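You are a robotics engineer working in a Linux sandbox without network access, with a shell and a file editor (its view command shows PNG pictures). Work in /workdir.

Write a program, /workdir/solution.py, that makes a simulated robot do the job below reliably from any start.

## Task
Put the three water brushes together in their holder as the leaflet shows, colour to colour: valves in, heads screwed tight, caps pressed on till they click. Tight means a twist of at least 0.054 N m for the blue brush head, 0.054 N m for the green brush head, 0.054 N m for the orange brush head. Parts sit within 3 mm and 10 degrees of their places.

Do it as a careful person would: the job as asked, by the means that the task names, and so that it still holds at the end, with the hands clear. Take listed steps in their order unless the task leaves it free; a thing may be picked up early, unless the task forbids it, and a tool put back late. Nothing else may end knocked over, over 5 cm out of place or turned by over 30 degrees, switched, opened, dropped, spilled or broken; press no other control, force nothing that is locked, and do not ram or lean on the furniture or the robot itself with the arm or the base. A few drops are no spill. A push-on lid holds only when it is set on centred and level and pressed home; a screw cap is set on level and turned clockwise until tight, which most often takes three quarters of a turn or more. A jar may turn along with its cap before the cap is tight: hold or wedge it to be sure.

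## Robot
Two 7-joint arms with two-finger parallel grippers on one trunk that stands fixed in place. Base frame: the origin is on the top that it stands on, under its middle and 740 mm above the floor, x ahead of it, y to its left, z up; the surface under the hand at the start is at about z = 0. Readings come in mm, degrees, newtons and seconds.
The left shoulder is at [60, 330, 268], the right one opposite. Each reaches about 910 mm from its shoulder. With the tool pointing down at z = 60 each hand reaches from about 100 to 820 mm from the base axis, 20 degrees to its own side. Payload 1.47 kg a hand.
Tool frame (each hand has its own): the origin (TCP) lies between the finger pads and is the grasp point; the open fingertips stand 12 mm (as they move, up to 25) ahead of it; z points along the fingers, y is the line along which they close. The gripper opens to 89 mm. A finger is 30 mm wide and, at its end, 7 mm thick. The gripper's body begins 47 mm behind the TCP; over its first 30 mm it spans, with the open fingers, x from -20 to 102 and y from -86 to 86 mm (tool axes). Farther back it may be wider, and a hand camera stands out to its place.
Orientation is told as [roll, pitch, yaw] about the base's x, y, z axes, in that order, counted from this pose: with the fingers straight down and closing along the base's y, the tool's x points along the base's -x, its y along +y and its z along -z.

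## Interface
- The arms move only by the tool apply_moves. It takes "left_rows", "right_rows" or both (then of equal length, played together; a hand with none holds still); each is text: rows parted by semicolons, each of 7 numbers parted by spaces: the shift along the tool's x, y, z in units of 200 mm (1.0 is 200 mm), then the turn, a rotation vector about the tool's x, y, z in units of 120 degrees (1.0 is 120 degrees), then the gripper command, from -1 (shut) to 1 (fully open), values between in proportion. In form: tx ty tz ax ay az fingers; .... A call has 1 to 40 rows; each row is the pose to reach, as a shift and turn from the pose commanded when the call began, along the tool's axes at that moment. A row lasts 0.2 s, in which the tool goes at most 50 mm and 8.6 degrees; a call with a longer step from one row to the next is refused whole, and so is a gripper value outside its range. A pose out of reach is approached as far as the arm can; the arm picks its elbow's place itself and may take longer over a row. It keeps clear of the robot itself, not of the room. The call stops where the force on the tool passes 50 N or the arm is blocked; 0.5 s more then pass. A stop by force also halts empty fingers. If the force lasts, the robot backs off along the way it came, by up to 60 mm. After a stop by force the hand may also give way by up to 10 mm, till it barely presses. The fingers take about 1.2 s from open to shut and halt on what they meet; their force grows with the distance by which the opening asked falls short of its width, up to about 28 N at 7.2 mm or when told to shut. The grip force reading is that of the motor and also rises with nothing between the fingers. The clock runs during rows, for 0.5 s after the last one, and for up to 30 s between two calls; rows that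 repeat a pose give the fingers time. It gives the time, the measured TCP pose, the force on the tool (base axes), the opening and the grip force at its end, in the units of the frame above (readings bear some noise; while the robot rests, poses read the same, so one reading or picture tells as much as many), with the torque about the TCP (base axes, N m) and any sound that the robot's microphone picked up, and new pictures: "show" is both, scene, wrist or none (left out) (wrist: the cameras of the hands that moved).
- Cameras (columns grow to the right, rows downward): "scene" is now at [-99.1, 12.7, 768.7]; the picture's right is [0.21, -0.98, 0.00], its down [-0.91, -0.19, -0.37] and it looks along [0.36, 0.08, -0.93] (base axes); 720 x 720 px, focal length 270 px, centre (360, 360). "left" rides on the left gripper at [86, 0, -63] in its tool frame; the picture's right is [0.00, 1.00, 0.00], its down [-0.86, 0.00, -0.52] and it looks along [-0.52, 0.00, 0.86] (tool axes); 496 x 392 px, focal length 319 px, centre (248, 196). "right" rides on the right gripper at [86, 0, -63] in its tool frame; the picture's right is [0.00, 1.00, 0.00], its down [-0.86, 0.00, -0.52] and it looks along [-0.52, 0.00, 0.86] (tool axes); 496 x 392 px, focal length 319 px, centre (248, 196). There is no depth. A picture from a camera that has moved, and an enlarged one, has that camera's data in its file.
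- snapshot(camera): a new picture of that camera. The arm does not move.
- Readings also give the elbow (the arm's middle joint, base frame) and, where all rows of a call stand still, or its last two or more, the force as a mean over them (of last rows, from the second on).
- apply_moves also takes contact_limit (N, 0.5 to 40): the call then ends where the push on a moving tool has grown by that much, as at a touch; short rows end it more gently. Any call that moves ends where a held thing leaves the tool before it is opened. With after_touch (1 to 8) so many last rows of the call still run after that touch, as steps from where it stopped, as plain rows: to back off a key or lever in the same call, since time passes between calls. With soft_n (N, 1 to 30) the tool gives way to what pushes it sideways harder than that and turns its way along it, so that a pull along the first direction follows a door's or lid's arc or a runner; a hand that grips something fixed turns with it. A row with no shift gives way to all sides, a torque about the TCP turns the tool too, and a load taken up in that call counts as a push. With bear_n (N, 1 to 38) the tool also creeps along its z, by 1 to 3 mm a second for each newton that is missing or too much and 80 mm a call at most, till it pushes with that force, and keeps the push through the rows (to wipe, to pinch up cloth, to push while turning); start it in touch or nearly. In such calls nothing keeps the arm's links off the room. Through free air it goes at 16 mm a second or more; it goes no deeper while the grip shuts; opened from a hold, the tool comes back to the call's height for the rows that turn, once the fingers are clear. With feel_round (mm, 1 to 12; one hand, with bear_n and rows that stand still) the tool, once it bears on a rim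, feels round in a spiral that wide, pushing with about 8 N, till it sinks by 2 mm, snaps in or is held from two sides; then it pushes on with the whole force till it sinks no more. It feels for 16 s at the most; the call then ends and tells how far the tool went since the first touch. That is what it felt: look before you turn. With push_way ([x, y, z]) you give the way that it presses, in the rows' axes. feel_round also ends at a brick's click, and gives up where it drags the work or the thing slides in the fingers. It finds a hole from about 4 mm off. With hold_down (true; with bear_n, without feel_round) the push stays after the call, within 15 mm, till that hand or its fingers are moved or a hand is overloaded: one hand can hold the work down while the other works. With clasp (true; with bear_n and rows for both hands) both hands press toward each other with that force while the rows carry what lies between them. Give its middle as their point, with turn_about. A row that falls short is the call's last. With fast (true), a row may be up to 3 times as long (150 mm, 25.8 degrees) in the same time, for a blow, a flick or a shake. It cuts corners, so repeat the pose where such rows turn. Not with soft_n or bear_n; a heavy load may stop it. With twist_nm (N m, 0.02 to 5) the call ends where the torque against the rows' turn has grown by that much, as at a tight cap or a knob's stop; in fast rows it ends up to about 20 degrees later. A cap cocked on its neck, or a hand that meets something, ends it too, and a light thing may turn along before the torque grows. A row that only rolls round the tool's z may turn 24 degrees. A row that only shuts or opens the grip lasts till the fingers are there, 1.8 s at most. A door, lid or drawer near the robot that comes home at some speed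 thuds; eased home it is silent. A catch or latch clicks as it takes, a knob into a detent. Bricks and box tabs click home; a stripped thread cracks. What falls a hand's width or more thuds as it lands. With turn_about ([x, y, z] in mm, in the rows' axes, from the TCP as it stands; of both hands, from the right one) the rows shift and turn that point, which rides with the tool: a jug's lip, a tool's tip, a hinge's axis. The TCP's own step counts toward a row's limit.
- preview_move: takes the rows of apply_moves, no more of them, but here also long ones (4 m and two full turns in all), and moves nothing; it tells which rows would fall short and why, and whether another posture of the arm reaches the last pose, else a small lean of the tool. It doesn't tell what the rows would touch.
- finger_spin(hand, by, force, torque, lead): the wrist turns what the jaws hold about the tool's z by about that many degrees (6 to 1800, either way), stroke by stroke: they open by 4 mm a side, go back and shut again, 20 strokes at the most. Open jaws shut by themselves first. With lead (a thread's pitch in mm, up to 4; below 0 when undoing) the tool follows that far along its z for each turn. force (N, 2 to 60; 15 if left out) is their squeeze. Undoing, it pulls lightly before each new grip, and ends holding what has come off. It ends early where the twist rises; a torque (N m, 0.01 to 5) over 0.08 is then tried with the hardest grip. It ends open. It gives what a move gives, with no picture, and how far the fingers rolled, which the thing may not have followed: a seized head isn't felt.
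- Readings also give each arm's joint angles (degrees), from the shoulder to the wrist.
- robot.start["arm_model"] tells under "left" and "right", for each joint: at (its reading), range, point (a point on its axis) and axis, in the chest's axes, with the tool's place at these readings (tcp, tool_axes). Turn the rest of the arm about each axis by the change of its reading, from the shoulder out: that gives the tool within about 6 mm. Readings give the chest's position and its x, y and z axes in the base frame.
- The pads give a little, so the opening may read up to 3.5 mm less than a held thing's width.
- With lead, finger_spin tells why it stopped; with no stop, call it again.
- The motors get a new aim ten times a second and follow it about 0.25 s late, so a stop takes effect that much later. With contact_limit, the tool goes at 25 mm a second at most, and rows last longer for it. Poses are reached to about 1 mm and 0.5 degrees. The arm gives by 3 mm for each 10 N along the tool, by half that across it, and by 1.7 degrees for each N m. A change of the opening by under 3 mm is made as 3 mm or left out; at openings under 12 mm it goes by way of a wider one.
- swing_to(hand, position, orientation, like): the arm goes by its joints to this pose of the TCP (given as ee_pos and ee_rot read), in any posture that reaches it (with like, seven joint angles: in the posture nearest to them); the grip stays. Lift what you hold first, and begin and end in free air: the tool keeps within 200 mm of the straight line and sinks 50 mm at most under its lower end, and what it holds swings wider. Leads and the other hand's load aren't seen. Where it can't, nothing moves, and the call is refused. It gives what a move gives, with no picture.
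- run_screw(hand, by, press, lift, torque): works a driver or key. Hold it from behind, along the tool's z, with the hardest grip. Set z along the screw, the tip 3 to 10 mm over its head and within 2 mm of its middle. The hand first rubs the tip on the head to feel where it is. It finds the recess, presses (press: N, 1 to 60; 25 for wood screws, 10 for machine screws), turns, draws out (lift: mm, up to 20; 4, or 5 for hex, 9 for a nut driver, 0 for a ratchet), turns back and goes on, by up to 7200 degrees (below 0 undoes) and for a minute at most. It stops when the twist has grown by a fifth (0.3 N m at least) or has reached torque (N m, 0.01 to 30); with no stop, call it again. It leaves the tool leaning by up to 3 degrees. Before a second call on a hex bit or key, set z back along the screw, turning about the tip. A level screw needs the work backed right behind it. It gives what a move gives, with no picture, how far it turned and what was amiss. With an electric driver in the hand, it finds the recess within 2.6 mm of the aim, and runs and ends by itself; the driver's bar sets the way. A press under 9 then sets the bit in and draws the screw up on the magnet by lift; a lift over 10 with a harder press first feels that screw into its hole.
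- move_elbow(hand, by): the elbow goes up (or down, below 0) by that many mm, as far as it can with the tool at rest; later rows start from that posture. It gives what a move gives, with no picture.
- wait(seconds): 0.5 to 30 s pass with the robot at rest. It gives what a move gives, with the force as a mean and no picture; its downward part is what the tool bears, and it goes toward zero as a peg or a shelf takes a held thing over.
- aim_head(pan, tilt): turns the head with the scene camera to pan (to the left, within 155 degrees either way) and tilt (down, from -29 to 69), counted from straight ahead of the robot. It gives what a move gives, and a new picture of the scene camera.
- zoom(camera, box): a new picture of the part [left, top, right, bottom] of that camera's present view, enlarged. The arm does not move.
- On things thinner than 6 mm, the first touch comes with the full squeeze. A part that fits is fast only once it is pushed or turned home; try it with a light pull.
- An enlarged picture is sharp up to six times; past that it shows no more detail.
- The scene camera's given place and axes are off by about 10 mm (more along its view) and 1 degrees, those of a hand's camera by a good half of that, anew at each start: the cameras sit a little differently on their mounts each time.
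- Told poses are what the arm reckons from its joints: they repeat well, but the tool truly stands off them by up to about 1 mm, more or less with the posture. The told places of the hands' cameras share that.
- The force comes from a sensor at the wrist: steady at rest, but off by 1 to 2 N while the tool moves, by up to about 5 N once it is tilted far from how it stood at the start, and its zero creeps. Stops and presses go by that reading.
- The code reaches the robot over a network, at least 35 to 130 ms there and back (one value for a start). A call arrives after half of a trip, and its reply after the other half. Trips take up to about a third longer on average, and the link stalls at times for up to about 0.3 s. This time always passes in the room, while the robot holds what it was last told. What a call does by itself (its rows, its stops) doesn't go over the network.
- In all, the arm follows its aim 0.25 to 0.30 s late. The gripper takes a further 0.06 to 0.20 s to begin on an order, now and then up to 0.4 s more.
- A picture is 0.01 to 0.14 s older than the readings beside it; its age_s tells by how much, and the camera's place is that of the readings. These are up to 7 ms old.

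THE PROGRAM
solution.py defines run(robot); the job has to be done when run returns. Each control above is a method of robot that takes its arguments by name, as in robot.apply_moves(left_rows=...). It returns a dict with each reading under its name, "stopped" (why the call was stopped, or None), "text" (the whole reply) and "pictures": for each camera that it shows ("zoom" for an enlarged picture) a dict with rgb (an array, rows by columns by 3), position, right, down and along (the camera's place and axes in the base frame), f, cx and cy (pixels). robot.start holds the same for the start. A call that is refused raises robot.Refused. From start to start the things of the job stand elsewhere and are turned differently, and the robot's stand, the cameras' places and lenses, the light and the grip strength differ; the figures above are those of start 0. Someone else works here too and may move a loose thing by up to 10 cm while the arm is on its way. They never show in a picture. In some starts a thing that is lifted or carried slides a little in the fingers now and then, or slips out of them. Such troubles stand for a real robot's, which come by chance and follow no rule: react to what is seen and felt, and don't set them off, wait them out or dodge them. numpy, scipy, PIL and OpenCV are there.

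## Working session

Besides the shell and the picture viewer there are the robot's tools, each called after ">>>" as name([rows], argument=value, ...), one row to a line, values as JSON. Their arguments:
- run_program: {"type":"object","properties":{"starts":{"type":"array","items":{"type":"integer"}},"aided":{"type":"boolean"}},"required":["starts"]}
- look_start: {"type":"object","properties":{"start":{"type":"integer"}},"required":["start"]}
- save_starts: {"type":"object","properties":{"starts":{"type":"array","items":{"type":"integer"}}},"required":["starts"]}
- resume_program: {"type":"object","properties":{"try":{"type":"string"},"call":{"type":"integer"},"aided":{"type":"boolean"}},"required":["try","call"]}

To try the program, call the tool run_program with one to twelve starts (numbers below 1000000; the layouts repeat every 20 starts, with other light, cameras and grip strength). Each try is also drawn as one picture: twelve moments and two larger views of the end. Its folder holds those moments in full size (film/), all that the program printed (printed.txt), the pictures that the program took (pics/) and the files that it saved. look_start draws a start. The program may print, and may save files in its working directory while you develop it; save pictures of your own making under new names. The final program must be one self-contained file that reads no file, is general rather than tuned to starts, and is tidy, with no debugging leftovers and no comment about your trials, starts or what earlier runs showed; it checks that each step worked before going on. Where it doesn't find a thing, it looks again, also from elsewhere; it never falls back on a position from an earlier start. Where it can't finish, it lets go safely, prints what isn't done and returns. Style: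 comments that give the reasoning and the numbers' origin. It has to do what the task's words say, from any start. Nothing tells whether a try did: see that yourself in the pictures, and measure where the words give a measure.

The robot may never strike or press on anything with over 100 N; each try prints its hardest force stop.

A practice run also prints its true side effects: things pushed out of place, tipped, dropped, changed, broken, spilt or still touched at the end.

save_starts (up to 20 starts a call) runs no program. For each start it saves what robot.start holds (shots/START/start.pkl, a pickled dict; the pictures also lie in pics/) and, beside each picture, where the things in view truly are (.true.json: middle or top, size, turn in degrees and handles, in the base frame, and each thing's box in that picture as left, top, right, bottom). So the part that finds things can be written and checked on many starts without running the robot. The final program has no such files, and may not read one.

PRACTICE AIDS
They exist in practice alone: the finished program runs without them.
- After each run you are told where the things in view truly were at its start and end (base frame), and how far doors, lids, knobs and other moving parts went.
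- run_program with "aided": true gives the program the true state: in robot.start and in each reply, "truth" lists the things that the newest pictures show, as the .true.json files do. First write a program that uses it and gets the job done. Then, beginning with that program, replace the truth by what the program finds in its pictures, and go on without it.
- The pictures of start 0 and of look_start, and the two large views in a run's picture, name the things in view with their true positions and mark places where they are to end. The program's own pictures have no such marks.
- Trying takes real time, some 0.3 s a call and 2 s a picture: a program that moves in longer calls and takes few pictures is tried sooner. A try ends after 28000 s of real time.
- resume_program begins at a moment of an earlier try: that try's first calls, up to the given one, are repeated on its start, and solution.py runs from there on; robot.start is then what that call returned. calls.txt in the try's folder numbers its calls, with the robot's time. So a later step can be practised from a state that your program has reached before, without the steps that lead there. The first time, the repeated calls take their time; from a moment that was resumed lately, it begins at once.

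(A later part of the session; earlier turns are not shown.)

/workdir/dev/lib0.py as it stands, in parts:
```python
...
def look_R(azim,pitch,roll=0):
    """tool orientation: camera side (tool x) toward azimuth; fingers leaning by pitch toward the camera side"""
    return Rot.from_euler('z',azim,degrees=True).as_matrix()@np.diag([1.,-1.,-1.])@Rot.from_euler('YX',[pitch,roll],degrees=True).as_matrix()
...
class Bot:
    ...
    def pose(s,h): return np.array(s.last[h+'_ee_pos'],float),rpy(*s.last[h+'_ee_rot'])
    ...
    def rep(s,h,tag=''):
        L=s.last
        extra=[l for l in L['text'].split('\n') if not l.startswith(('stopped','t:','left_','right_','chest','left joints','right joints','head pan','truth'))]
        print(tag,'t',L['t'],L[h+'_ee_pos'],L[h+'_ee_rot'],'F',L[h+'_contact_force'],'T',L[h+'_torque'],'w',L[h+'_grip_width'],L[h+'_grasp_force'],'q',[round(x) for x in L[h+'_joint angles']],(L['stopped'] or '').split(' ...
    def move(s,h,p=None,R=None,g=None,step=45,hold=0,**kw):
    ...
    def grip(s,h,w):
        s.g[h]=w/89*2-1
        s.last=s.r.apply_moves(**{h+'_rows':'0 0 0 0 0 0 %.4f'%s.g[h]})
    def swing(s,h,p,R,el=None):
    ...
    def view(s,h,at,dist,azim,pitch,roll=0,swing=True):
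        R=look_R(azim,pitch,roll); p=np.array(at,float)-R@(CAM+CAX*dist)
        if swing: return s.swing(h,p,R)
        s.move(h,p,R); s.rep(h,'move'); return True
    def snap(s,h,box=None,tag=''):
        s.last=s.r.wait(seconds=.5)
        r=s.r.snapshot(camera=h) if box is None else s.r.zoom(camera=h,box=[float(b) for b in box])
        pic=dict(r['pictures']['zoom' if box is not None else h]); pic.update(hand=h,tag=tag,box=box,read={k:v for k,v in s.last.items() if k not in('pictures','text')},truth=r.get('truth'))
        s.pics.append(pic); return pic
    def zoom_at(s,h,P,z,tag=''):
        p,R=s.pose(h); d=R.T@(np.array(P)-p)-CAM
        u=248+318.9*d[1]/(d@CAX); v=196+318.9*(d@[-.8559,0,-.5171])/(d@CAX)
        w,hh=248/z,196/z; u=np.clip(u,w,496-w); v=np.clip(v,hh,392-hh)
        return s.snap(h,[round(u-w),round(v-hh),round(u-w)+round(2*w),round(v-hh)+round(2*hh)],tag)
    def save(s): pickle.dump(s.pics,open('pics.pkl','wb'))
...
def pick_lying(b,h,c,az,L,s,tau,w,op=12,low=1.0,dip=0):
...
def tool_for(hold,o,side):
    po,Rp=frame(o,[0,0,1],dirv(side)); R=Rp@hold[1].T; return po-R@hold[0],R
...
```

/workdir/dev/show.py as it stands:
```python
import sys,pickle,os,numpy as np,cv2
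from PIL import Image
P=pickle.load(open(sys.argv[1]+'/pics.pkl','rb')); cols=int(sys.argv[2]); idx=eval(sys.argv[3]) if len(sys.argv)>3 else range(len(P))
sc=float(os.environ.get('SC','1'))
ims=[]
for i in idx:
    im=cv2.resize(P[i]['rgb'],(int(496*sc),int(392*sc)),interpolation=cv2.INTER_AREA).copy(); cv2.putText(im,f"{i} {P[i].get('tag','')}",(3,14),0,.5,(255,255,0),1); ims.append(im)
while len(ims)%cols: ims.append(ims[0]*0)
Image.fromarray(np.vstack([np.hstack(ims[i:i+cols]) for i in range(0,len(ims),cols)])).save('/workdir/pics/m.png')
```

View /workdir/pics/m.png

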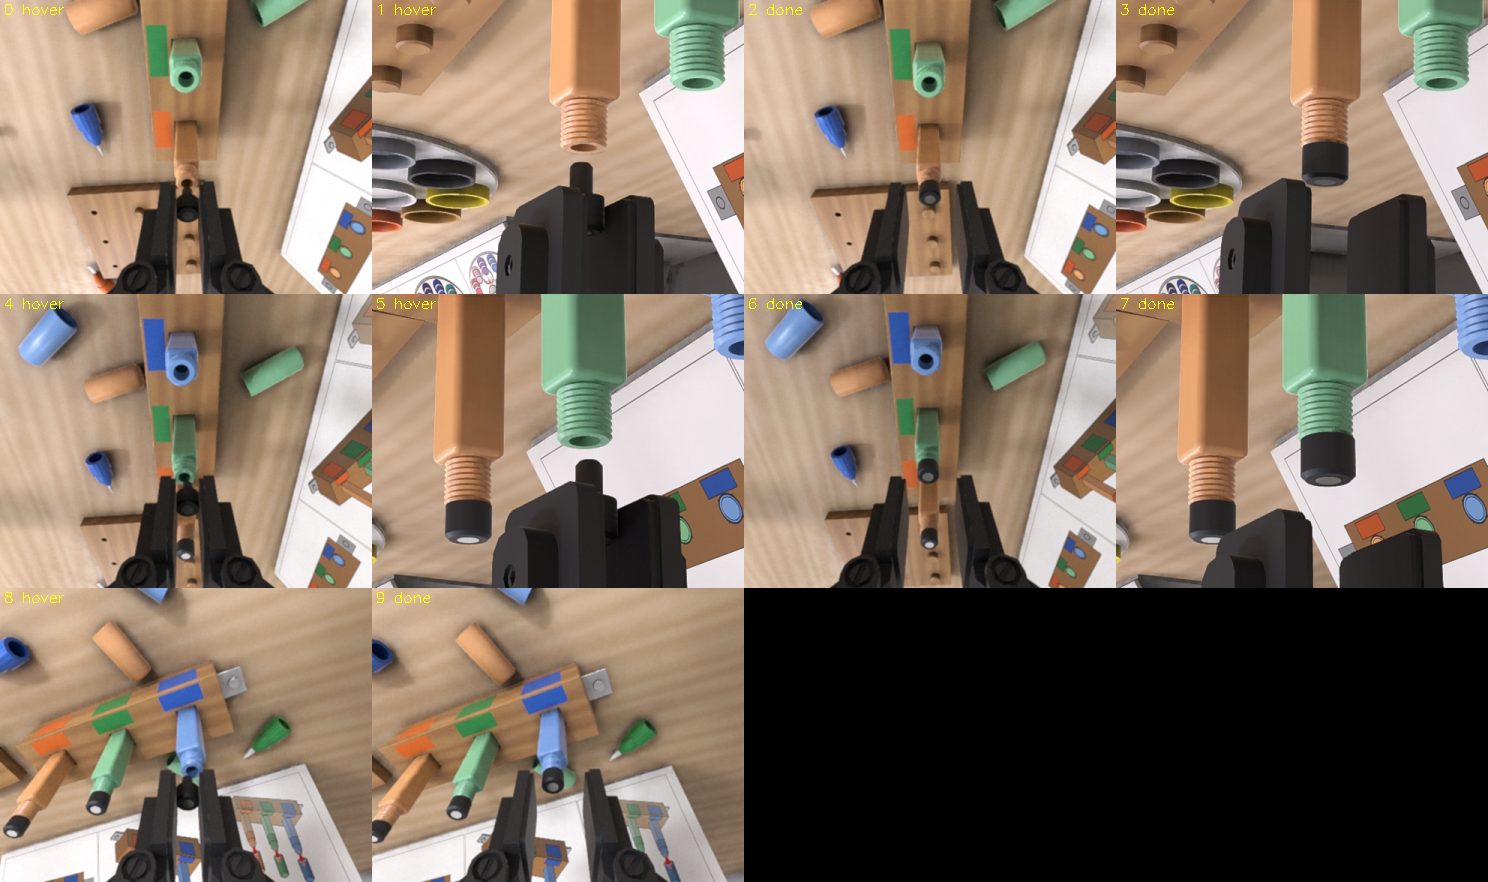

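```bash
cd /workdir
cat >> dev/lib0.py <<'EOF'
def feel(b,h,r=3,n=8):
    R=b.pose(h)[1]
    b.last=b.r.apply_moves(**{h+'_rows':';'.join(['0 0 0 0 0 0 %f'%b.g[h]]*3)},bear_n=n,feel_round=r,push_way=list(map(float,R.T@[0,0,-1]))); b.rep(h,'feel')
def press(b,h,n,rows=10):
    R=b.pose(h)[1]
    b.last=b.r.apply_moves(**{h+'_rows':';'.join(['0 0 0 0 0 0 %f'%b.g[h]]*rows)},bear_n=n,push_way=list(map(float,R.T@[0,0,-1]))); b.rep(h,'press%d'%n)
EOF
cat > dev/e5.py <<'EOF'
def run(robot):
    b=Bot(robot); h='right'
    for c,az,y,err,tq in (([278,62,8],-84,198,[0,0,0],.07),([432,251,8],-54,140,[1,0,0],.1),([236,-177,8],117,82,[0,-1,0],.15))[::2]:
        b.swing('left',[200,380,450],look_R(30,0))
        hold=pick_lying(b,h,c,az,55,9,20 if az<0 else 0,19.5,dip=8)
        S=np.array([365.3,y+2,113.5])
        p,R=tool_for(hold,S+err,-150)
        b.swing(h,p+[0,0,70],R); b.move(h,p+[0,0,15],R); b.move(h,p+[0,0,4],R); b.rep(h,'hover'); print(p+[0,0,4])
        b.view('left',[365,y,120],260,100,-40)
        b.snap(h,tag='hover'); b.zoom_at('left',S+[0,0,5],3,'hover')
        b.move(h,p+[0,0,-22],R,contact_limit=3,step=2); b.rep(h,'try'); print(b.pose(h)[0]-p)
        if b.pose(h)[0][2]>p[2]-4: feel(b,h,4); print(b.pose(h)[0]-p)
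        b.grip(h,34); b.rep(h,'open'); p,R=b.pose(h); b.move(h,p-R[:,2]*40); b.move(h,p-R[:,2]*40+[0,0,80]); b.zoom_at('left',S+[0,0,5],3,'set')
        R=look_R(90,0); p=np.array([365.3,y+1.5,104.5+3+25])
        b.swing(h,p+[0,0,80],R); b.move(h,p+[0,0,10],R); b.move(h,p,R,contact_limit=3); b.rep(h,'over')
        b.zoom_at('left',S+[0,0,5],3,'over')
        for i in range(3):
            b.last=robot.finger_spin(hand=h,by=720,torque=tq,lead=1.5); b.rep(h,'spin')
            b.zoom_at('left',S+[0,0,5],3,'spun')
        b.grip(h,34); b.move(h,b.pose(h)[0]+[0,0,70]); b.zoom_at('left',S+[0,0,5],3,'done')
    b.save()
EOF
cat dev/kin.py dev/lib0.py dev/e5.py > solution.py; tail -2 runs/007_start17/calls.txt
```

```text
144 221.6 s snapshot
145 222.4 s apply_moves
```

>>> resume_program(try="runs/007_start17", call=145, aided=true)

```text
start 17: the program ran to its end; ended at 555 s after 84 calls; force stops 0; side effects: none; picture: runs/008_start17/film.png
truly, at the start (base frame, mm): blue brush barrel middle [351.0, 346.0, 8.0], turned -81.0 degrees; flow valve middle [326.0, 238.0, 9.0], turned 10.0 degrees; green brush barrel middle [404.0, 443.0, 8.0], turned -73.0 degrees; flow valve middle [229.0, 78.0, 9.0], turned 43.0 degrees; orange brush barrel middle [322.0, 283.0, 8.0], turned -76.0 degrees; flow valve middle [177.0, 61.0, 9.0], turned 90.0 degrees; blue brush head middle [278.0, 62.0, 8.0], turned 6.0 degrees; blue brush cap middle [262.0, 200.0, 10.0], turned -53.0 degrees; green brush head middle [432.0, 251.0, 8.0], turned 36.0 degrees; green brush cap middle [437.0, 171.0, 10.0], turned 120.0 degrees; orange brush head middle [236.0, -177.0, 8.0], turned -153.0 degrees; orange brush cap middle [308.0, 164.0, 10.0], turned 107.0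 degrees; water brush leaflet middle [582.0, 82.0, 133.0], turned -88.0 degrees; peg board middle [315.0, -84.0, 11.0], turned -86.0 degrees
truly, at the end (base frame, mm): blue brush barrel middle [365.0, 198.0, 56.0], turned 175.0 degrees; flow valve middle [365.0, 199.0, 104.0], turned 27.0 degrees; green brush barrel middle [365.0, 140.0, 56.0], turned -180.0 degrees; flow valve middle [365.0, 82.0, 104.0], turned -12.0 degrees; orange brush barrel middle [365.0, 82.0, 56.0], turned 177.0 degrees; flow valve middle [365.0, 140.0, 104.0], turned 96.0 degrees; blue brush head middle [365.0, 198.0, 120.0], turned 80.0 degrees; blue brush cap middle [262.0, 200.0, 10.0], turned -53.0 degrees; green brush head middle [432.0, 251.0, 8.0], turned 36.0 degrees; green brush cap middle [437.0, 171.0, 10.0], turned 120.0 degrees; orange brush head middle [334.0, -42.0, 23.0], turned 50.0 degrees; orange brush cap middle [308.0, 164.0, 10.0], turned 107.0 degrees; water brush leaflet middle [582.0, 82.0, 133.0], turned -88.0 degrees; peg board middle [315.0, -84.0, 11.0], turned -86.0 degrees
```

```bash
cd /workdir; R=$(ls -d runs/* | tail -1); grep -v -e wanted -e "^\['stopped" -e ^swing $R/log.txt | sed 's/q \[[^]]*\]//' | cut -c1-380; SC=.75 python3 dev/show.py $R 5
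```

```text
chord 32.0
down t 232.2 [276.1, 74.1, 28.8] [0.1, -19.7, 96.1] F [-0.7, -0.2, 0.5] T [0.0, -0.11, -0.02] w 31.7 0.0   []
grip t 233.6 [276.1, 74.0, 28.8] [0.1, -19.7, 96.1] F [-1.0, -0.6, 0.7] T [0.04, -0.14, -0.03] w 20.3 26.9   []
lift t 236.0 [276.3, 72.8, 149.3] [-0.1, -19.7, 96.0] F [-0.7, -0.6, 0.4] T [0.07, -0.11, -0.04] w 20.3 27.0   []
hover t 241.7 [349.0, 189.5, 129.3] [0.5, 78.1, -149.6] F [-1.4, 2.8, 0.8] T [-0.14, 0.02, -0.44] w 20.3 26.8   []
[349.24194449 189.99535376 130.0904089 ]
try t 247.2 [349.4, 189.7, 128.0] [0.6, 78.4, -149.5] F [-1.1, 2.9, 1.8] T [-0.14, 0.03, -0.45] w 20.3 26.8  stopped in row 4 (right hand): the force on the tool changed by as much as was asked []
[ 0.15805551 -0.29535376  1.9095911 ]
feel t 258.9 [347.3, 193.2, 118.5] [2.3, 79.8, -148.1] F [-1.1, 2.8, 3.1] T [-0.13, -0.03, -0.52] w 20.0 27.2  stopped in row 3 (right hand): it sank and bears again, or is held from two sides ['the right tool went since the first touch: [-3.3, 2.0, -9.4]']
[-1.94194449  3.20464624 -7.5904089 ]
open t 259.9 [347.2, 193.2, 118.3] [2.2, 79.8, -148.1] F [-1.3, 3.1, 1.1] T [-0.15, 0.05, -0.49] w 34.1 0.1   []
over t 269.5 [365.6, 199.7, 132.7] [0.1, 0.1, -90.2] F [-0.6, -0.2, -0.4] T [0.03, -0.08, 0.01] w 34.1 0.1   []
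spin t 312.6 [364.5, 197.5, 130.7] [-0.6, -0.1, 89.6] F [-0.2, -0.4, -0.3] T [0.06, -0.03, 0.01] w 30.7 0.1   ['fingers rolled: 720.0', 'strokes: 5']
spin t 348.9 [364.8, 197.5, 128.9] [0.0, -0.1, 134.0] F [0.2, -0.5, -0.2] T [0.06, 0.02, 0.01] w 30.4 0.2  the twist at the wrist rose to the torque asked for ['fingers rolled: 345.0', 'strokes: 4']
spin t 362.6 [364.9, 197.6, 128.6] [0.1, -0.2, 127.1] F [-0.1, -0.3, 0.0] T [0.05, 0.0, 0.0] w 31.2 0.1  the twist at the wrist rose to the torque asked for ['fingers rolled: 1.0', 'strokes: 2']
chord 30.0
down t 377.4 [244.0, -192.9, 26.0] [-0.1, 0.0, -63.0] F [-0.3, -0.5, -0.1] T [0.08, -0.04, 0.01] w 31.2 0.2   []
grip t 378.6 [244.0, -192.9, 26.1] [-0.1, 0.0, -63.0] F [-0.3, -0.4, 0.0] T [0.05, -0.01, 0.01] w 20.0 26.6   []
lift t 381.0 [244.0, -193.3, 145.9] [-0.1, 0.0, -63.0] F [0.1, -0.3, -0.2] T [0.04, 0.0, 0.0] w 20.0 26.6   []
refused right [351.87754963  75.35492584 190.85525708] it found no way there; nothing moved [  70.   13.    3.  153. -137.   88.  169.]
hover t 387.7 [346.9, 53.5, 142.7] [119.3, 84.2, -26.2] F [-1.4, 3.4, 1.4] T [-0.09, 0.12, -0.54] w 20.0 26.7  stopped in row 5 (right hand): the arm was blocked (hand on something outside) ['the right wrist leant on something, up to 42 N', 'hardest press of base, trunk or arm so far: 37 N', 'stops so far: 1']
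[351.87754963  75.35492584 124.85525708]
try t 394.9 [347.4, 57.9, 147.8] [137.6, 84.3, -8.9] F [-1.3, 3.5, 1.0] T [-0.04, 0.07, -0.55] w 20.0 26.4  stopped in row 8 (right hand): the arm was blocked (hand on something outside) ['the right wrist leant on something, up to 51 N', 'hardest press of base, trunk or arm so far: 50 N', 'stops so far: 2']
[ -4.47754963 -17.45492584  26.94474292]
feel t 396.6 [347.9, 57.0, 136.5] [139.9, 84.3, -6.7] F [-1.5, 4.0, 1.2] T [-0.05, 0.1, -0.62] w 20.0 26.9  stopped in row 3 (right hand): the arm was blocked (hand on something outside) ['the right wrist leant on something, up to 54 N', 'hardest press of base, trunk or arm so far: 53 N', 'stops so far: 3']
[ -3.97754963 -18.35492584  15.64474292]
open t 397.9 [347.9, 57.0, 136.5] [139.9, 84.3, -6.7] F [-1.5, 3.7, 1.1] T [-0.04, 0.09, -0.59] w 34.1 0.0   ['the right wrist leant on something, up to 5 N', 'heard: thud', 'hardest press of base, trunk or arm so far: 53 N', 'stops so far: 3']
over t 406.9 [365.1, 83.1, 132.1] [-0.1, 0.0, -89.7] F [0.0, -0.3, -0.2] T [0.04, 0.0, 0.01] w 34.1 0.0   ['hardest press of base, trunk or arm so far: 53 N', 'stops so far: 4']
spin t 449.3 [364.8, 83.1, 132.1] [-0.2, 0.4, 89.4] F [0.1, -0.3, -0.2] T [0.06, 0.03, 0.0] w 18.5 0.1   ['hardest press of base, trunk or arm so far: 53 N', 'stops so far: 4', 'fingers rolled: 720.0', 'strokes: 5']
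spin t 499.8 [363.9, 83.2, 132.4] [-0.3, 0.4, 88.9] F [0.0, -0.5, 0.0] T [0.07, 0.0, 0.0] w 17.7 0.0   ['hardest press of base, trunk or arm so far: 53 N', 'stops so far: 4', 'fingers rolled: 720.0', 'strokes: 5']
spin t 550.1 [364.8, 82.3, 132.3] [0.1, 0.4, 88.4] F [-0.1, -0.2, 0.1] T [0.02, -0.01, 0.0] w 18.5 0.0   ['hardest press of base, trunk or arm so far: 53 N', 'stops so far: 4', 'fingers rolled: 720.0', 'strokes: 5']
```

View /workdir/pics/m.png

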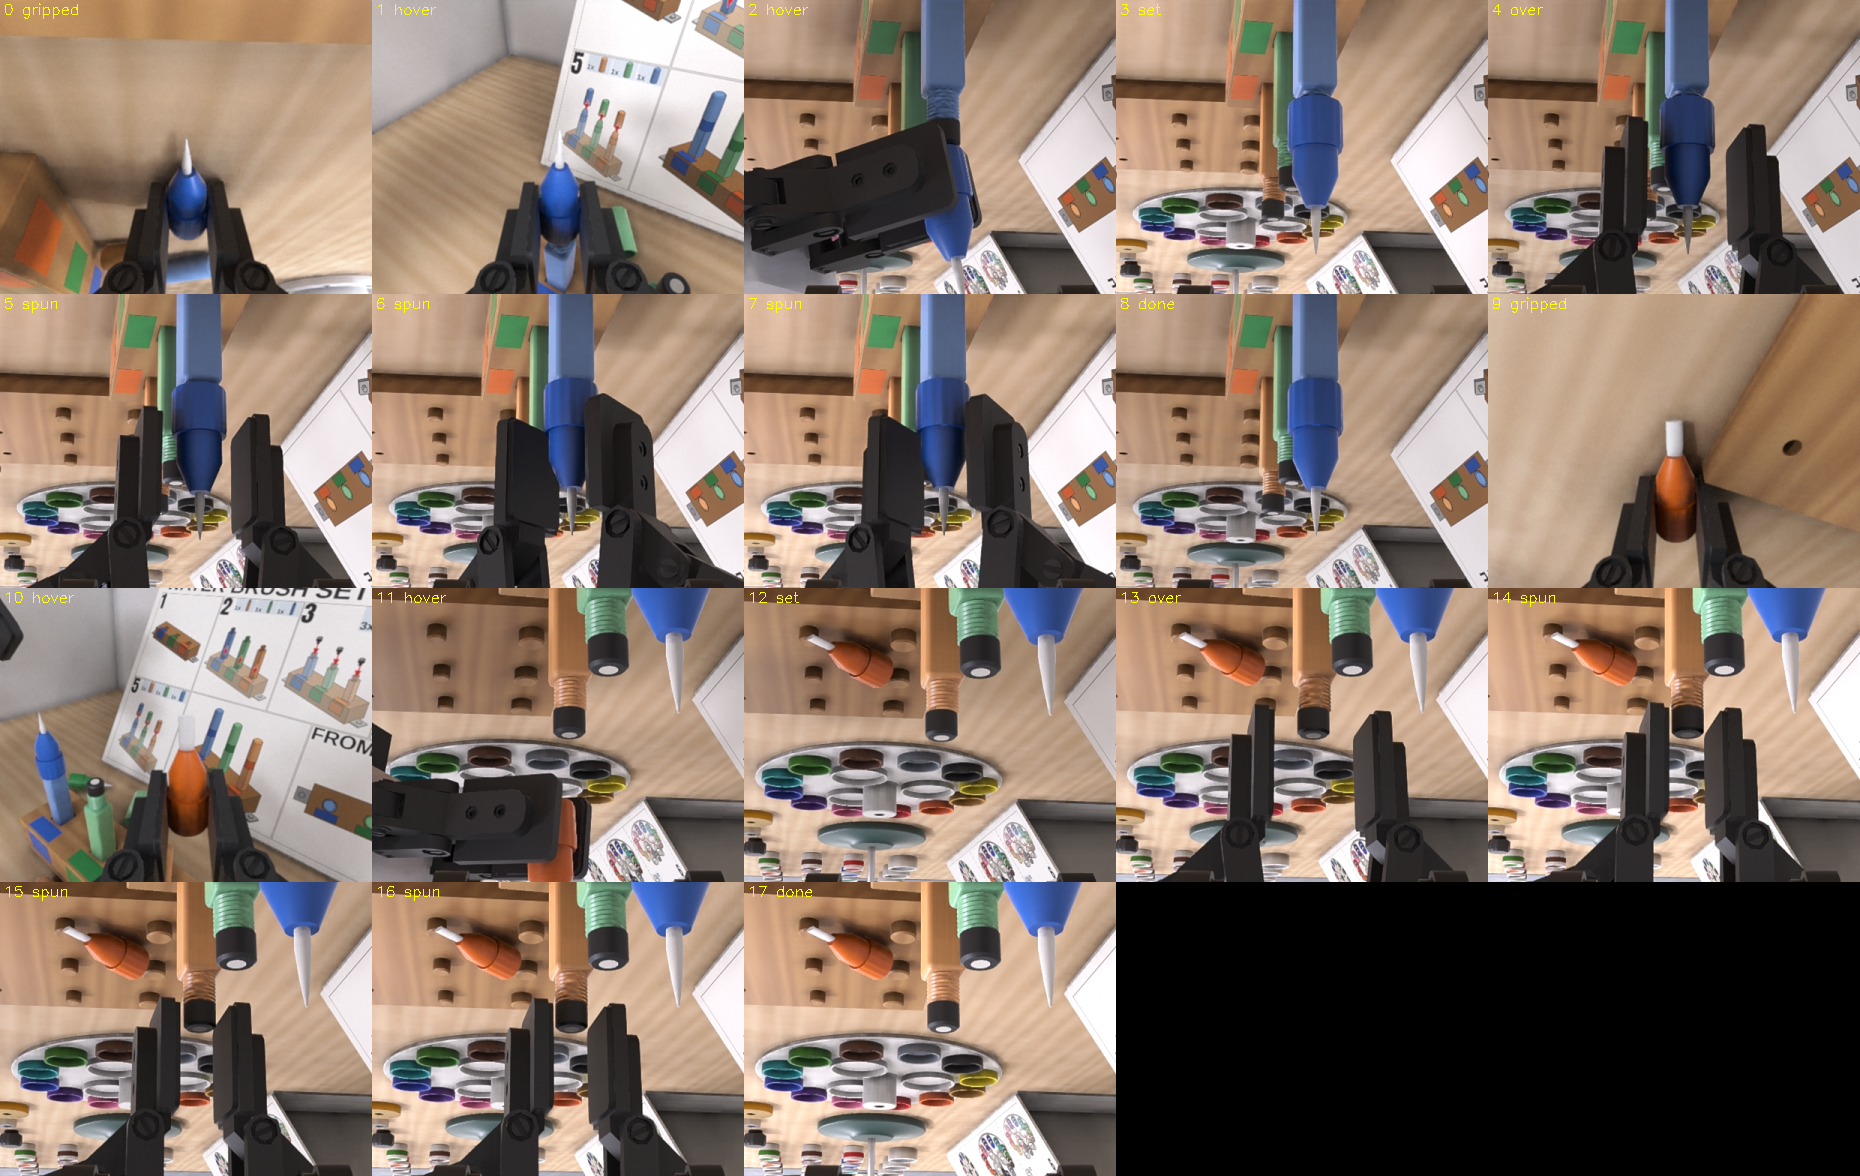

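```bash
cd /workdir
grep -n spin runs/008_start17/calls.txt | head -3
cat > dev/e6.py <<'EOF'
def run(robot):
    b=Bot(robot); h='right'
    b.move(h,None,look_R(-60,0)); b.rep(h)
    b.last=robot.wait(seconds=1); b.rep(h)
    b.grip(h,0); b.rep(h)
    for i in range(40):
        a=(-3 if i<3 else 3 if i<25 else 8)
        b.last=robot.apply_moves(right_rows=';'.join(['0 0 0 0 0 %f -1'%(a/120)]*3)); L=b.last
        print(i,L['right_ee_rot'][2],L['right_torque'],L['right_contact_force'],L['right_ee_pos'],L.get('heard'),[ (t['yaw'],t['centre']) for t in L.get('truth',[]) if t['name']=='blue brush head'])
    b.snap(h); print(b.pics[-1]['truth'])
EOF
cat dev/kin.py dev/lib0.py dev/e6.py > solution.py
```

```text
175:175 312.6 s finger_spin
178:178 348.9 s finger_spin
181:181 362.6 s finger_spin
```

```bash
cd /workdir && ls -la . dev runs && cat dev/e6.py
```

```text
.:
total 44
drwxr-xr-x  7 agent agent 4096 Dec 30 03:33 .
drwxr-xr-x 22 root  root  4096 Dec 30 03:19 ..
drwxr-xr-x  2 agent agent 4096 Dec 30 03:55 dev
drwxr-xr-x  2 agent agent 4096 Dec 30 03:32 pics
drwxr-xr-x  9 agent agent 4096 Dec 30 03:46 runs
drwxr-xr-x 22 agent agent 4096 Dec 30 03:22 shots
-rw-r--r--  1 agent agent 9389 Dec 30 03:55 solution.py
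drwxr-xr-x  3 agent agent 4096 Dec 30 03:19 start0

dev:
total 68
drwxr-xr-x 2 agent agent 4096 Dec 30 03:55 .
drwxr-xr-x 7 agent agent 4096 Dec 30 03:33 ..
-rw-r--r-- 1 agent agent 4625 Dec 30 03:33 ba.py
-rw-r--r-- 1 agent agent  620 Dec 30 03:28 e1.py
-rw-r--r-- 1 agent agent 1538 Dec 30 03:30 e2.py
-rw-r--r-- 1 agent agent 1157 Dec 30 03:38 e3.py
-rw-r--r-- 1 agent agent 1649 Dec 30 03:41 e4.py
-rw-r--r-- 1 agent agent 1392 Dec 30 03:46 e5.py
-rw-r--r-- 1 agent agent  560 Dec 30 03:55 e6.py
-rw-r--r-- 1 agent agent 3048 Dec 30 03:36 fing.py
-rw-r--r-- 1 agent agent 1782 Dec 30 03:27 kin.py
-rw-r--r-- 1 agent agent 7047 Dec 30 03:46 lib0.py
-rw-r--r-- 1 agent agent  538 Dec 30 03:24 mont.py
-rw-r--r-- 1 agent agent 1008 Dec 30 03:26 ortho.py
-rw-r--r-- 1 agent agent  586 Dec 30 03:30 show.py

runs:
total 36
drwxr-xr-x 9 agent agent 4096 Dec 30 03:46 .
drwxr-xr-x 7 agent agent 4096 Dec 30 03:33 ..
drwxr-xr-x 3 agent agent 4096 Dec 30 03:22 002_start1
drwxr-xr-x 4 agent agent 4096 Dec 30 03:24 003_start17
drwxr-xr-x 4 agent agent 4096 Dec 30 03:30 004_start17
drwxr-xr-x 4 agent agent 4096 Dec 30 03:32 005_start17
drwxr-xr-x 4 agent agent 4096 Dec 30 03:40 006_start17
drwxr-xr-x 4 agent agent 4096 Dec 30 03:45 007_start17
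drwxr-xr-x 4 agent agent 4096 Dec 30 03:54 008_start17
def run(robot):
    b=Bot(robot); h='right'
    b.move(h,None,look_R(-60,0)); b.rep(h)
    b.last=robot.wait(seconds=1); b.rep(h)
    b.grip(h,0); b.rep(h)
    for i in range(40):
        a=(-3 if i<3 else 3 if i<25 else 8)
        b.last=robot.apply_moves(right_rows=';'.join(['0 0 0 0 0 %f -1'%(a/120)]*3)); L=b.last
        print(i,L['right_ee_rot'][2],L['right_torque'],L['right_contact_force'],L['right_ee_pos'],L.get('heard'),[ (t['yaw'],t['centre']) for t in L.get('truth',[]) if t['name']=='blue brush head'])
    b.snap(h); print(b.pics[-1]['truth'])
```

```bash
cd /workdir && cat dev/kin.py dev/lib0.py
```

```text
import numpy as np
from scipy.spatial.transform import Rotation as Rot
R0=np.diag([-1.,1.,-1.])
def rpy(r,p,y): return Rot.from_euler('xyz',[r,p,y],degrees=True).as_matrix()@R0
def torpy(R): return Rot.from_matrix(R@R0.T).as_euler('xyz',degrees=True)
def skew(a): return np.array([[0,-a[2],a[1]],[a[2],0,-a[0]],[-a[1],a[0],0.]])
class Kin:
    def __init__(s,start,h):
        m=start['arm_model'][h]; C=np.array(start['chest axes']).T; c=np.array(start['chest position'])
        s.q0=np.radians(m['at']); s.lim=np.radians(m['range'])
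        s.pt=np.array(m['point'])@C.T+c; s.ax=np.array(m['axis'])@C.T; s.ax/=np.linalg.norm(s.ax,axis=1)[:,None]
        s.tcp=C@np.array(m['tcp'])+c; s.R=Rot.from_matrix(C@np.array(m['tool_axes']).T).as_matrix()
        s.K=[skew(a) for a in s.ax]
    def fk(s,q):
        q=np.atleast_2d(q); n=len(q); R=np.tile(np.eye(3),(n,1,1)); t=np.zeros((n,3)); P=[];A=[]
        for j in range(7):
            P.append(R@s.pt[j]+t); A.append(R@s.ax[j])
            d=(q[:,j]-s.q0[j])[:,None,None]
            E=np.eye(3)+np.sin(d)*s.K[j]+(1-np.cos(d))*(s.K[j]@s.K[j])
            R=R@E; t=P[-1]-R@s.pt[j]
        return R@s.tcp+t,R@s.R,np.stack(P,1),np.stack(A,1)
    def ik(s,p,R,q,iters=60):
        q=np.array(np.atleast_2d(q),float)
        for it in range(iters):
            t,Rt,P,A=s.fk(q)
            e=np.concatenate([(p-t)/200,Rot.from_matrix(R@Rt.transpose(0,2,1)).as_rotvec()],1)
            J=np.concatenate([np.cross(A,t[:,None]-P)/200,A],2).transpose(0,2,1)
            dq=(J.transpose(0,2,1)@np.linalg.solve(J@J.transpose(0,2,1)+1e-3*np.eye(6),e[...,None]))[...,0]
            dq*=np.minimum(1,.4/(np.abs(dq).max(1,keepdims=True)+1e-9))
            q=np.clip(q+dq,s.lim[:,0]+.03,s.lim[:,1]-.03)
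        return q,np.linalg.norm(e,axis=1)
import pickle, json
def look_R(azim,pitch,roll=0):
    """tool orientation: camera side (tool x) toward azimuth; fingers leaning by pitch toward the camera side"""
    return Rot.from_euler('z',azim,degrees=True).as_matrix()@np.diag([1.,-1.,-1.])@Rot.from_euler('YX',[pitch,roll],degrees=True).as_matrix()
CAM=np.array([86,0,-63.]); CAX=np.array([-.5171,0,.8559])
class Bot:
    def __init__(s,robot):
        s.r=robot; s.last=robot.start
        s.g={h:np.clip(s.last[h+'_grip_width']/89*2-1,-1,1) for h in('left','right')}
        s.pics=[]
        s.k={h:Kin(ARM,h) for h in s.g}; print(list(robot.start))
    def pose(s,h): return np.array(s.last[h+'_ee_pos'],float),rpy(*s.last[h+'_ee_rot'])
    def q(s,h): return np.radians(s.last[h+'_joint angles'])
    def rep(s,h,tag=''):
        L=s.last
        extra=[l for l in L['text'].split('\n') if not l.startswith(('stopped','t:','left_','right_','chest','left joints','right joints','head pan','truth'))]
        print(tag,'t',L['t'],L[h+'_ee_pos'],L[h+'_ee_rot'],'F',L[h+'_contact_force'],'T',L[h+'_torque'],'w',L[h+'_grip_width'],L[h+'_grasp_force'],'q',[round(x) for x in L[h+'_joint angles']],(L['stopped'] or '').split(';')[0],extra)
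    def move(s,h,p=None,R=None,g=None,step=45,hold=0,**kw):
        p0,Ra=s.pose(h)
        if R is None: R=Ra
        if p is None: p=p0
        if g is not None: s.g[h]=g
        p=np.array(p,float)
        d=Ra.T@(p-p0); w=Rot.from_matrix(Ra.T@R).as_rotvec(degrees=True)
        n=int(min(40-hold,max(1,np.ceil(np.linalg.norm(d)/step),np.ceil(np.linalg.norm(w)/8))))
        rows=';'.join(' '.join('%.5f'%v for v in [*(d*i/n/200),*(w*i/n/120),s.g[h]]) for i in list(range(1,n+1))+[n]*hold)
        s.last=s.r.apply_moves(**{h+'_rows':rows},**kw)
        return s.last
    def grip(s,h,w):
        s.g[h]=w/89*2-1
        s.last=s.r.apply_moves(**{h+'_rows':'0 0 0 0 0 0 %.4f'%s.g[h]})
    def swing(s,h,p,R,el=None):
        k=s.k[h]; rng=np.random.default_rng(0); sg=1 if h=='right' else -1
        q=rng.uniform(-1,1,(200,7))*np.radians([100,40,60,50,90,50,170])+np.radians([0,0,0,100,0,70,0])
        q,e=k.ik(np.array(p,float),R,q)
        t,Rt,P,A=k.fk(q)
        c=np.abs(q[:,2])*.5+np.abs(q[:,4])*.3+.1*np.abs(q-s.q(h)).sum(1)+(e>1e-3)*100+np.maximum(0,np.maximum(P[:,2,1],P[:,3,1])-420)*.1+np.maximum(0,450-P[:,3,2])*.01+(q[:,5]<0)*2
        i=np.argmin(c)
        try: s.last=s.r.swing_to(hand=h,position=list(map(float,p)),orientation=list(map(float,torpy(R))),like=list(map(float,np.degrees(q[i]))))
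        except s.r.Refused as ex: print('refused',h,p,ex,np.degrees(q[i]).round()); return False
        print('   wanted',np.degrees(q[i]).round(),e[i].round(4)); s.rep(h,'swing')
        return True
    def view(s,h,at,dist,azim,pitch,roll=0,swing=True):
        R=look_R(azim,pitch,roll); p=np.array(at,float)-R@(CAM+CAX*dist)
        if swing: return s.swing(h,p,R)
        s.move(h,p,R); s.rep(h,'move'); return True
    def snap(s,h,box=None,tag=''):
        s.last=s.r.wait(seconds=.5)
        r=s.r.snapshot(camera=h) if box is None else s.r.zoom(camera=h,box=[float(b) for b in box])
        pic=dict(r['pictures']['zoom' if box is not None else h]); pic.update(hand=h,tag=tag,box=box,read={k:v for k,v in s.last.items() if k not in('pictures','text')},truth=r.get('truth'))
        s.pics.append(pic); return pic
    def zoom_at(s,h,P,z,tag=''):
        p,R=s.pose(h); d=R.T@(np.array(P)-p)-CAM
        u=248+318.9*d[1]/(d@CAX); v=196+318.9*(d@[-.8559,0,-.5171])/(d@CAX)
        w,hh=248/z,196/z; u=np.clip(u,w,496-w); v=np.clip(v,hh,392-hh)
        return s.snap(h,[round(u-w),round(v-hh),round(u-w)+round(2*w),round(v-hh)+round(2*hh)],tag)
    def save(s): pickle.dump(s.pics,open('pics.pkl','wb'))
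import sys
sys.stdout=open('log.txt','w',buffering=1)
def tipz(w): return 12-42.04+np.sqrt(55**2-(w/2-8.95)**2)
def frame(o,a,xdir):
    a=np.array(a,float); a/=np.linalg.norm(a); x=np.array(xdir,float); x-=a*(a@x); x/=np.linalg.norm(x)
    return np.array(o,float),np.c_[x,np.cross(a,x),a]
def dirv(d): return np.array([np.cos(np.radians(d)),np.sin(np.radians(d)),0])
def pick_lying(b,h,c,az,L,s,tau,w,op=12,low=1.0,dip=0):
    a=dirv(az)*np.cos(np.radians(dip))-np.array([0,0,np.sin(np.radians(dip))]); o=np.array(c,float)-a*L/2; G=o+a*s; R=look_R(az,-tau); t=np.radians(tau)
    zl=low+tipz(w)*np.cos(t)+max(0,15.5*np.sin(t)-3*(np.sin(t)+np.cos(t)-1))
    # contact chord centre
    q=np.array([[15.5,25],[-15.5,25],[15.5,-15]]); 
    xs=np.linspace(-40,40,161); p=np.array([0,0,zl]); pts=(np.outer(xs,dirv(az))+[0,0,G[2]]-p)@R
    m=(np.abs(pts[:,0])<15.5)&(pts[:,2]<tipz(w)); p=G-dirv(az)*xs[m].mean(); p[2]=zl
    print('chord',np.ptp(xs[m]))
    b.grip(h,w+op); b.swing(h,p+[0,0,70],R); b.move(h,p+[0,0,15],R); b.move(h,p,R,contact_limit=6); b.rep(h,'down')
    b.grip(h,0); b.rep(h,'grip'); p,R=b.pose(h)
    po,Rp=frame(o,a,[0,0,1]); b.snap(h,tag='gripped'); b.move(h,p+[0,0,120]); b.rep(h,'lift')
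    return R.T@(po-p),R.T@Rp
def tool_for(hold,o,side):
    po,Rp=frame(o,[0,0,1],dirv(side)); R=Rp@hold[1].T; return po-R@hold[0],R
ARM={'arm_model': {'left': {'at': [-50.32, -39.37, 22.78, 125.97, 14.38, 91.03, 148.2], 'range': [[-175.0, 175.0], [-116.0, 118.0], [-175.0, 175.0], [-3.0, 181.0], [-175.0, 175.0], [-95.0, 178.0], [-175.0, 175.0]], 'point': [[60.0, 330.0, 0.0], [60.0, 330.0, 0.0], [-58.7, 187.0, 226.5], [-19.1, 202.8, 257.3], [280.0, 367.6, 339.0], [280.0, 367.6, 339.0], [344.6, 407.8, 242.1]], 'axis': [[0.0, 0.0, -1.0], [-0.7697, 0.6385, 0.0], [0.405, 0.4882, -0.7731], [-0.5185, 0.819, 0.2456], [-0.8474, -0.5307, -0.0193], [-0.5307, 0.8475, -0.0029], [-0.0027, 0.0017, 1.0]], 'slides': [False, False, False, False, False, False, False], 'tcp': [345.0, 407.6, 92.3], 'tool_axes': [[-1.0, -0.0045, -0.0027], [-0.0045, 1.0, -0.0017], [0.0027, -0.0017, -1.0]]}, 'right': {'at': [35.47, 10.67, 5.74, 82.38, -1.28, 86.96, -138.72], 'range': [[-175.0, 175.0], [-116.0, 118.0], [-175.0, 175.0], [-3.0, 181.0], [-175.0, 175.0], [-95.0, 178.0], [-175.0, 175.0]], 'point': [[60.0, -330.0, 0.0], [60.0, -330.0, 0.0], [104.2, -298.5, 288.0], [142.9, -264.5, 278.3], [404.4, -37.7, 337.8], [404.4, -37.7, 337.8], [461.9, 12.1, 240.9]], 'axis': [[0.0, 0.0, 1.0], [-0.5803, 0.8144, 0.0], [0.1507, 0.1074, 0.9827], [-0.6575, 0.7532, 0.0185], [0.7517, 0.6575, -0.0522], [-0.6585, 0.7526, -0.0038], [0.0032, -0.0023, -1.0]], 'slides': [False, False, False, False, False, False, False], 'tcp': [462.3, 11.8, 91.1], 'tool_axes': [[-1.0, 0.0016, -0.0032], [0.0016, 1.0, -0.0023], [0.0032, -0.0023, -1.0]]}}, 'chest axes': [[1.0, 0.0004, 0.0], [-0.0004, 1.0, 0.0], [0.0, 0.0, 1.0]], 'chest position': [-0.0, -0.1, 267.9]}
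def feel(b,h,r=3,n=8):
    R=b.pose(h)[1]
    b.last=b.r.apply_moves(**{h+'_rows':';'.join(['0 0 0 0 0 0 %f'%b.g[h]]*3)},bear_n=n,feel_round=r,push_way=list(map(float,R.T@[0,0,-1]))); b.rep(h,'feel')
def press(b,h,n,rows=10):
    R=b.pose(h)[1]
    b.last=b.r.apply_moves(**{h+'_rows':';'.join(['0 0 0 0 0 0 %f'%b.g[h]]*rows)},bear_n=n,push_way=list(map(float,R.T@[0,0,-1]))); b.rep(h,'press%d'%n)
```

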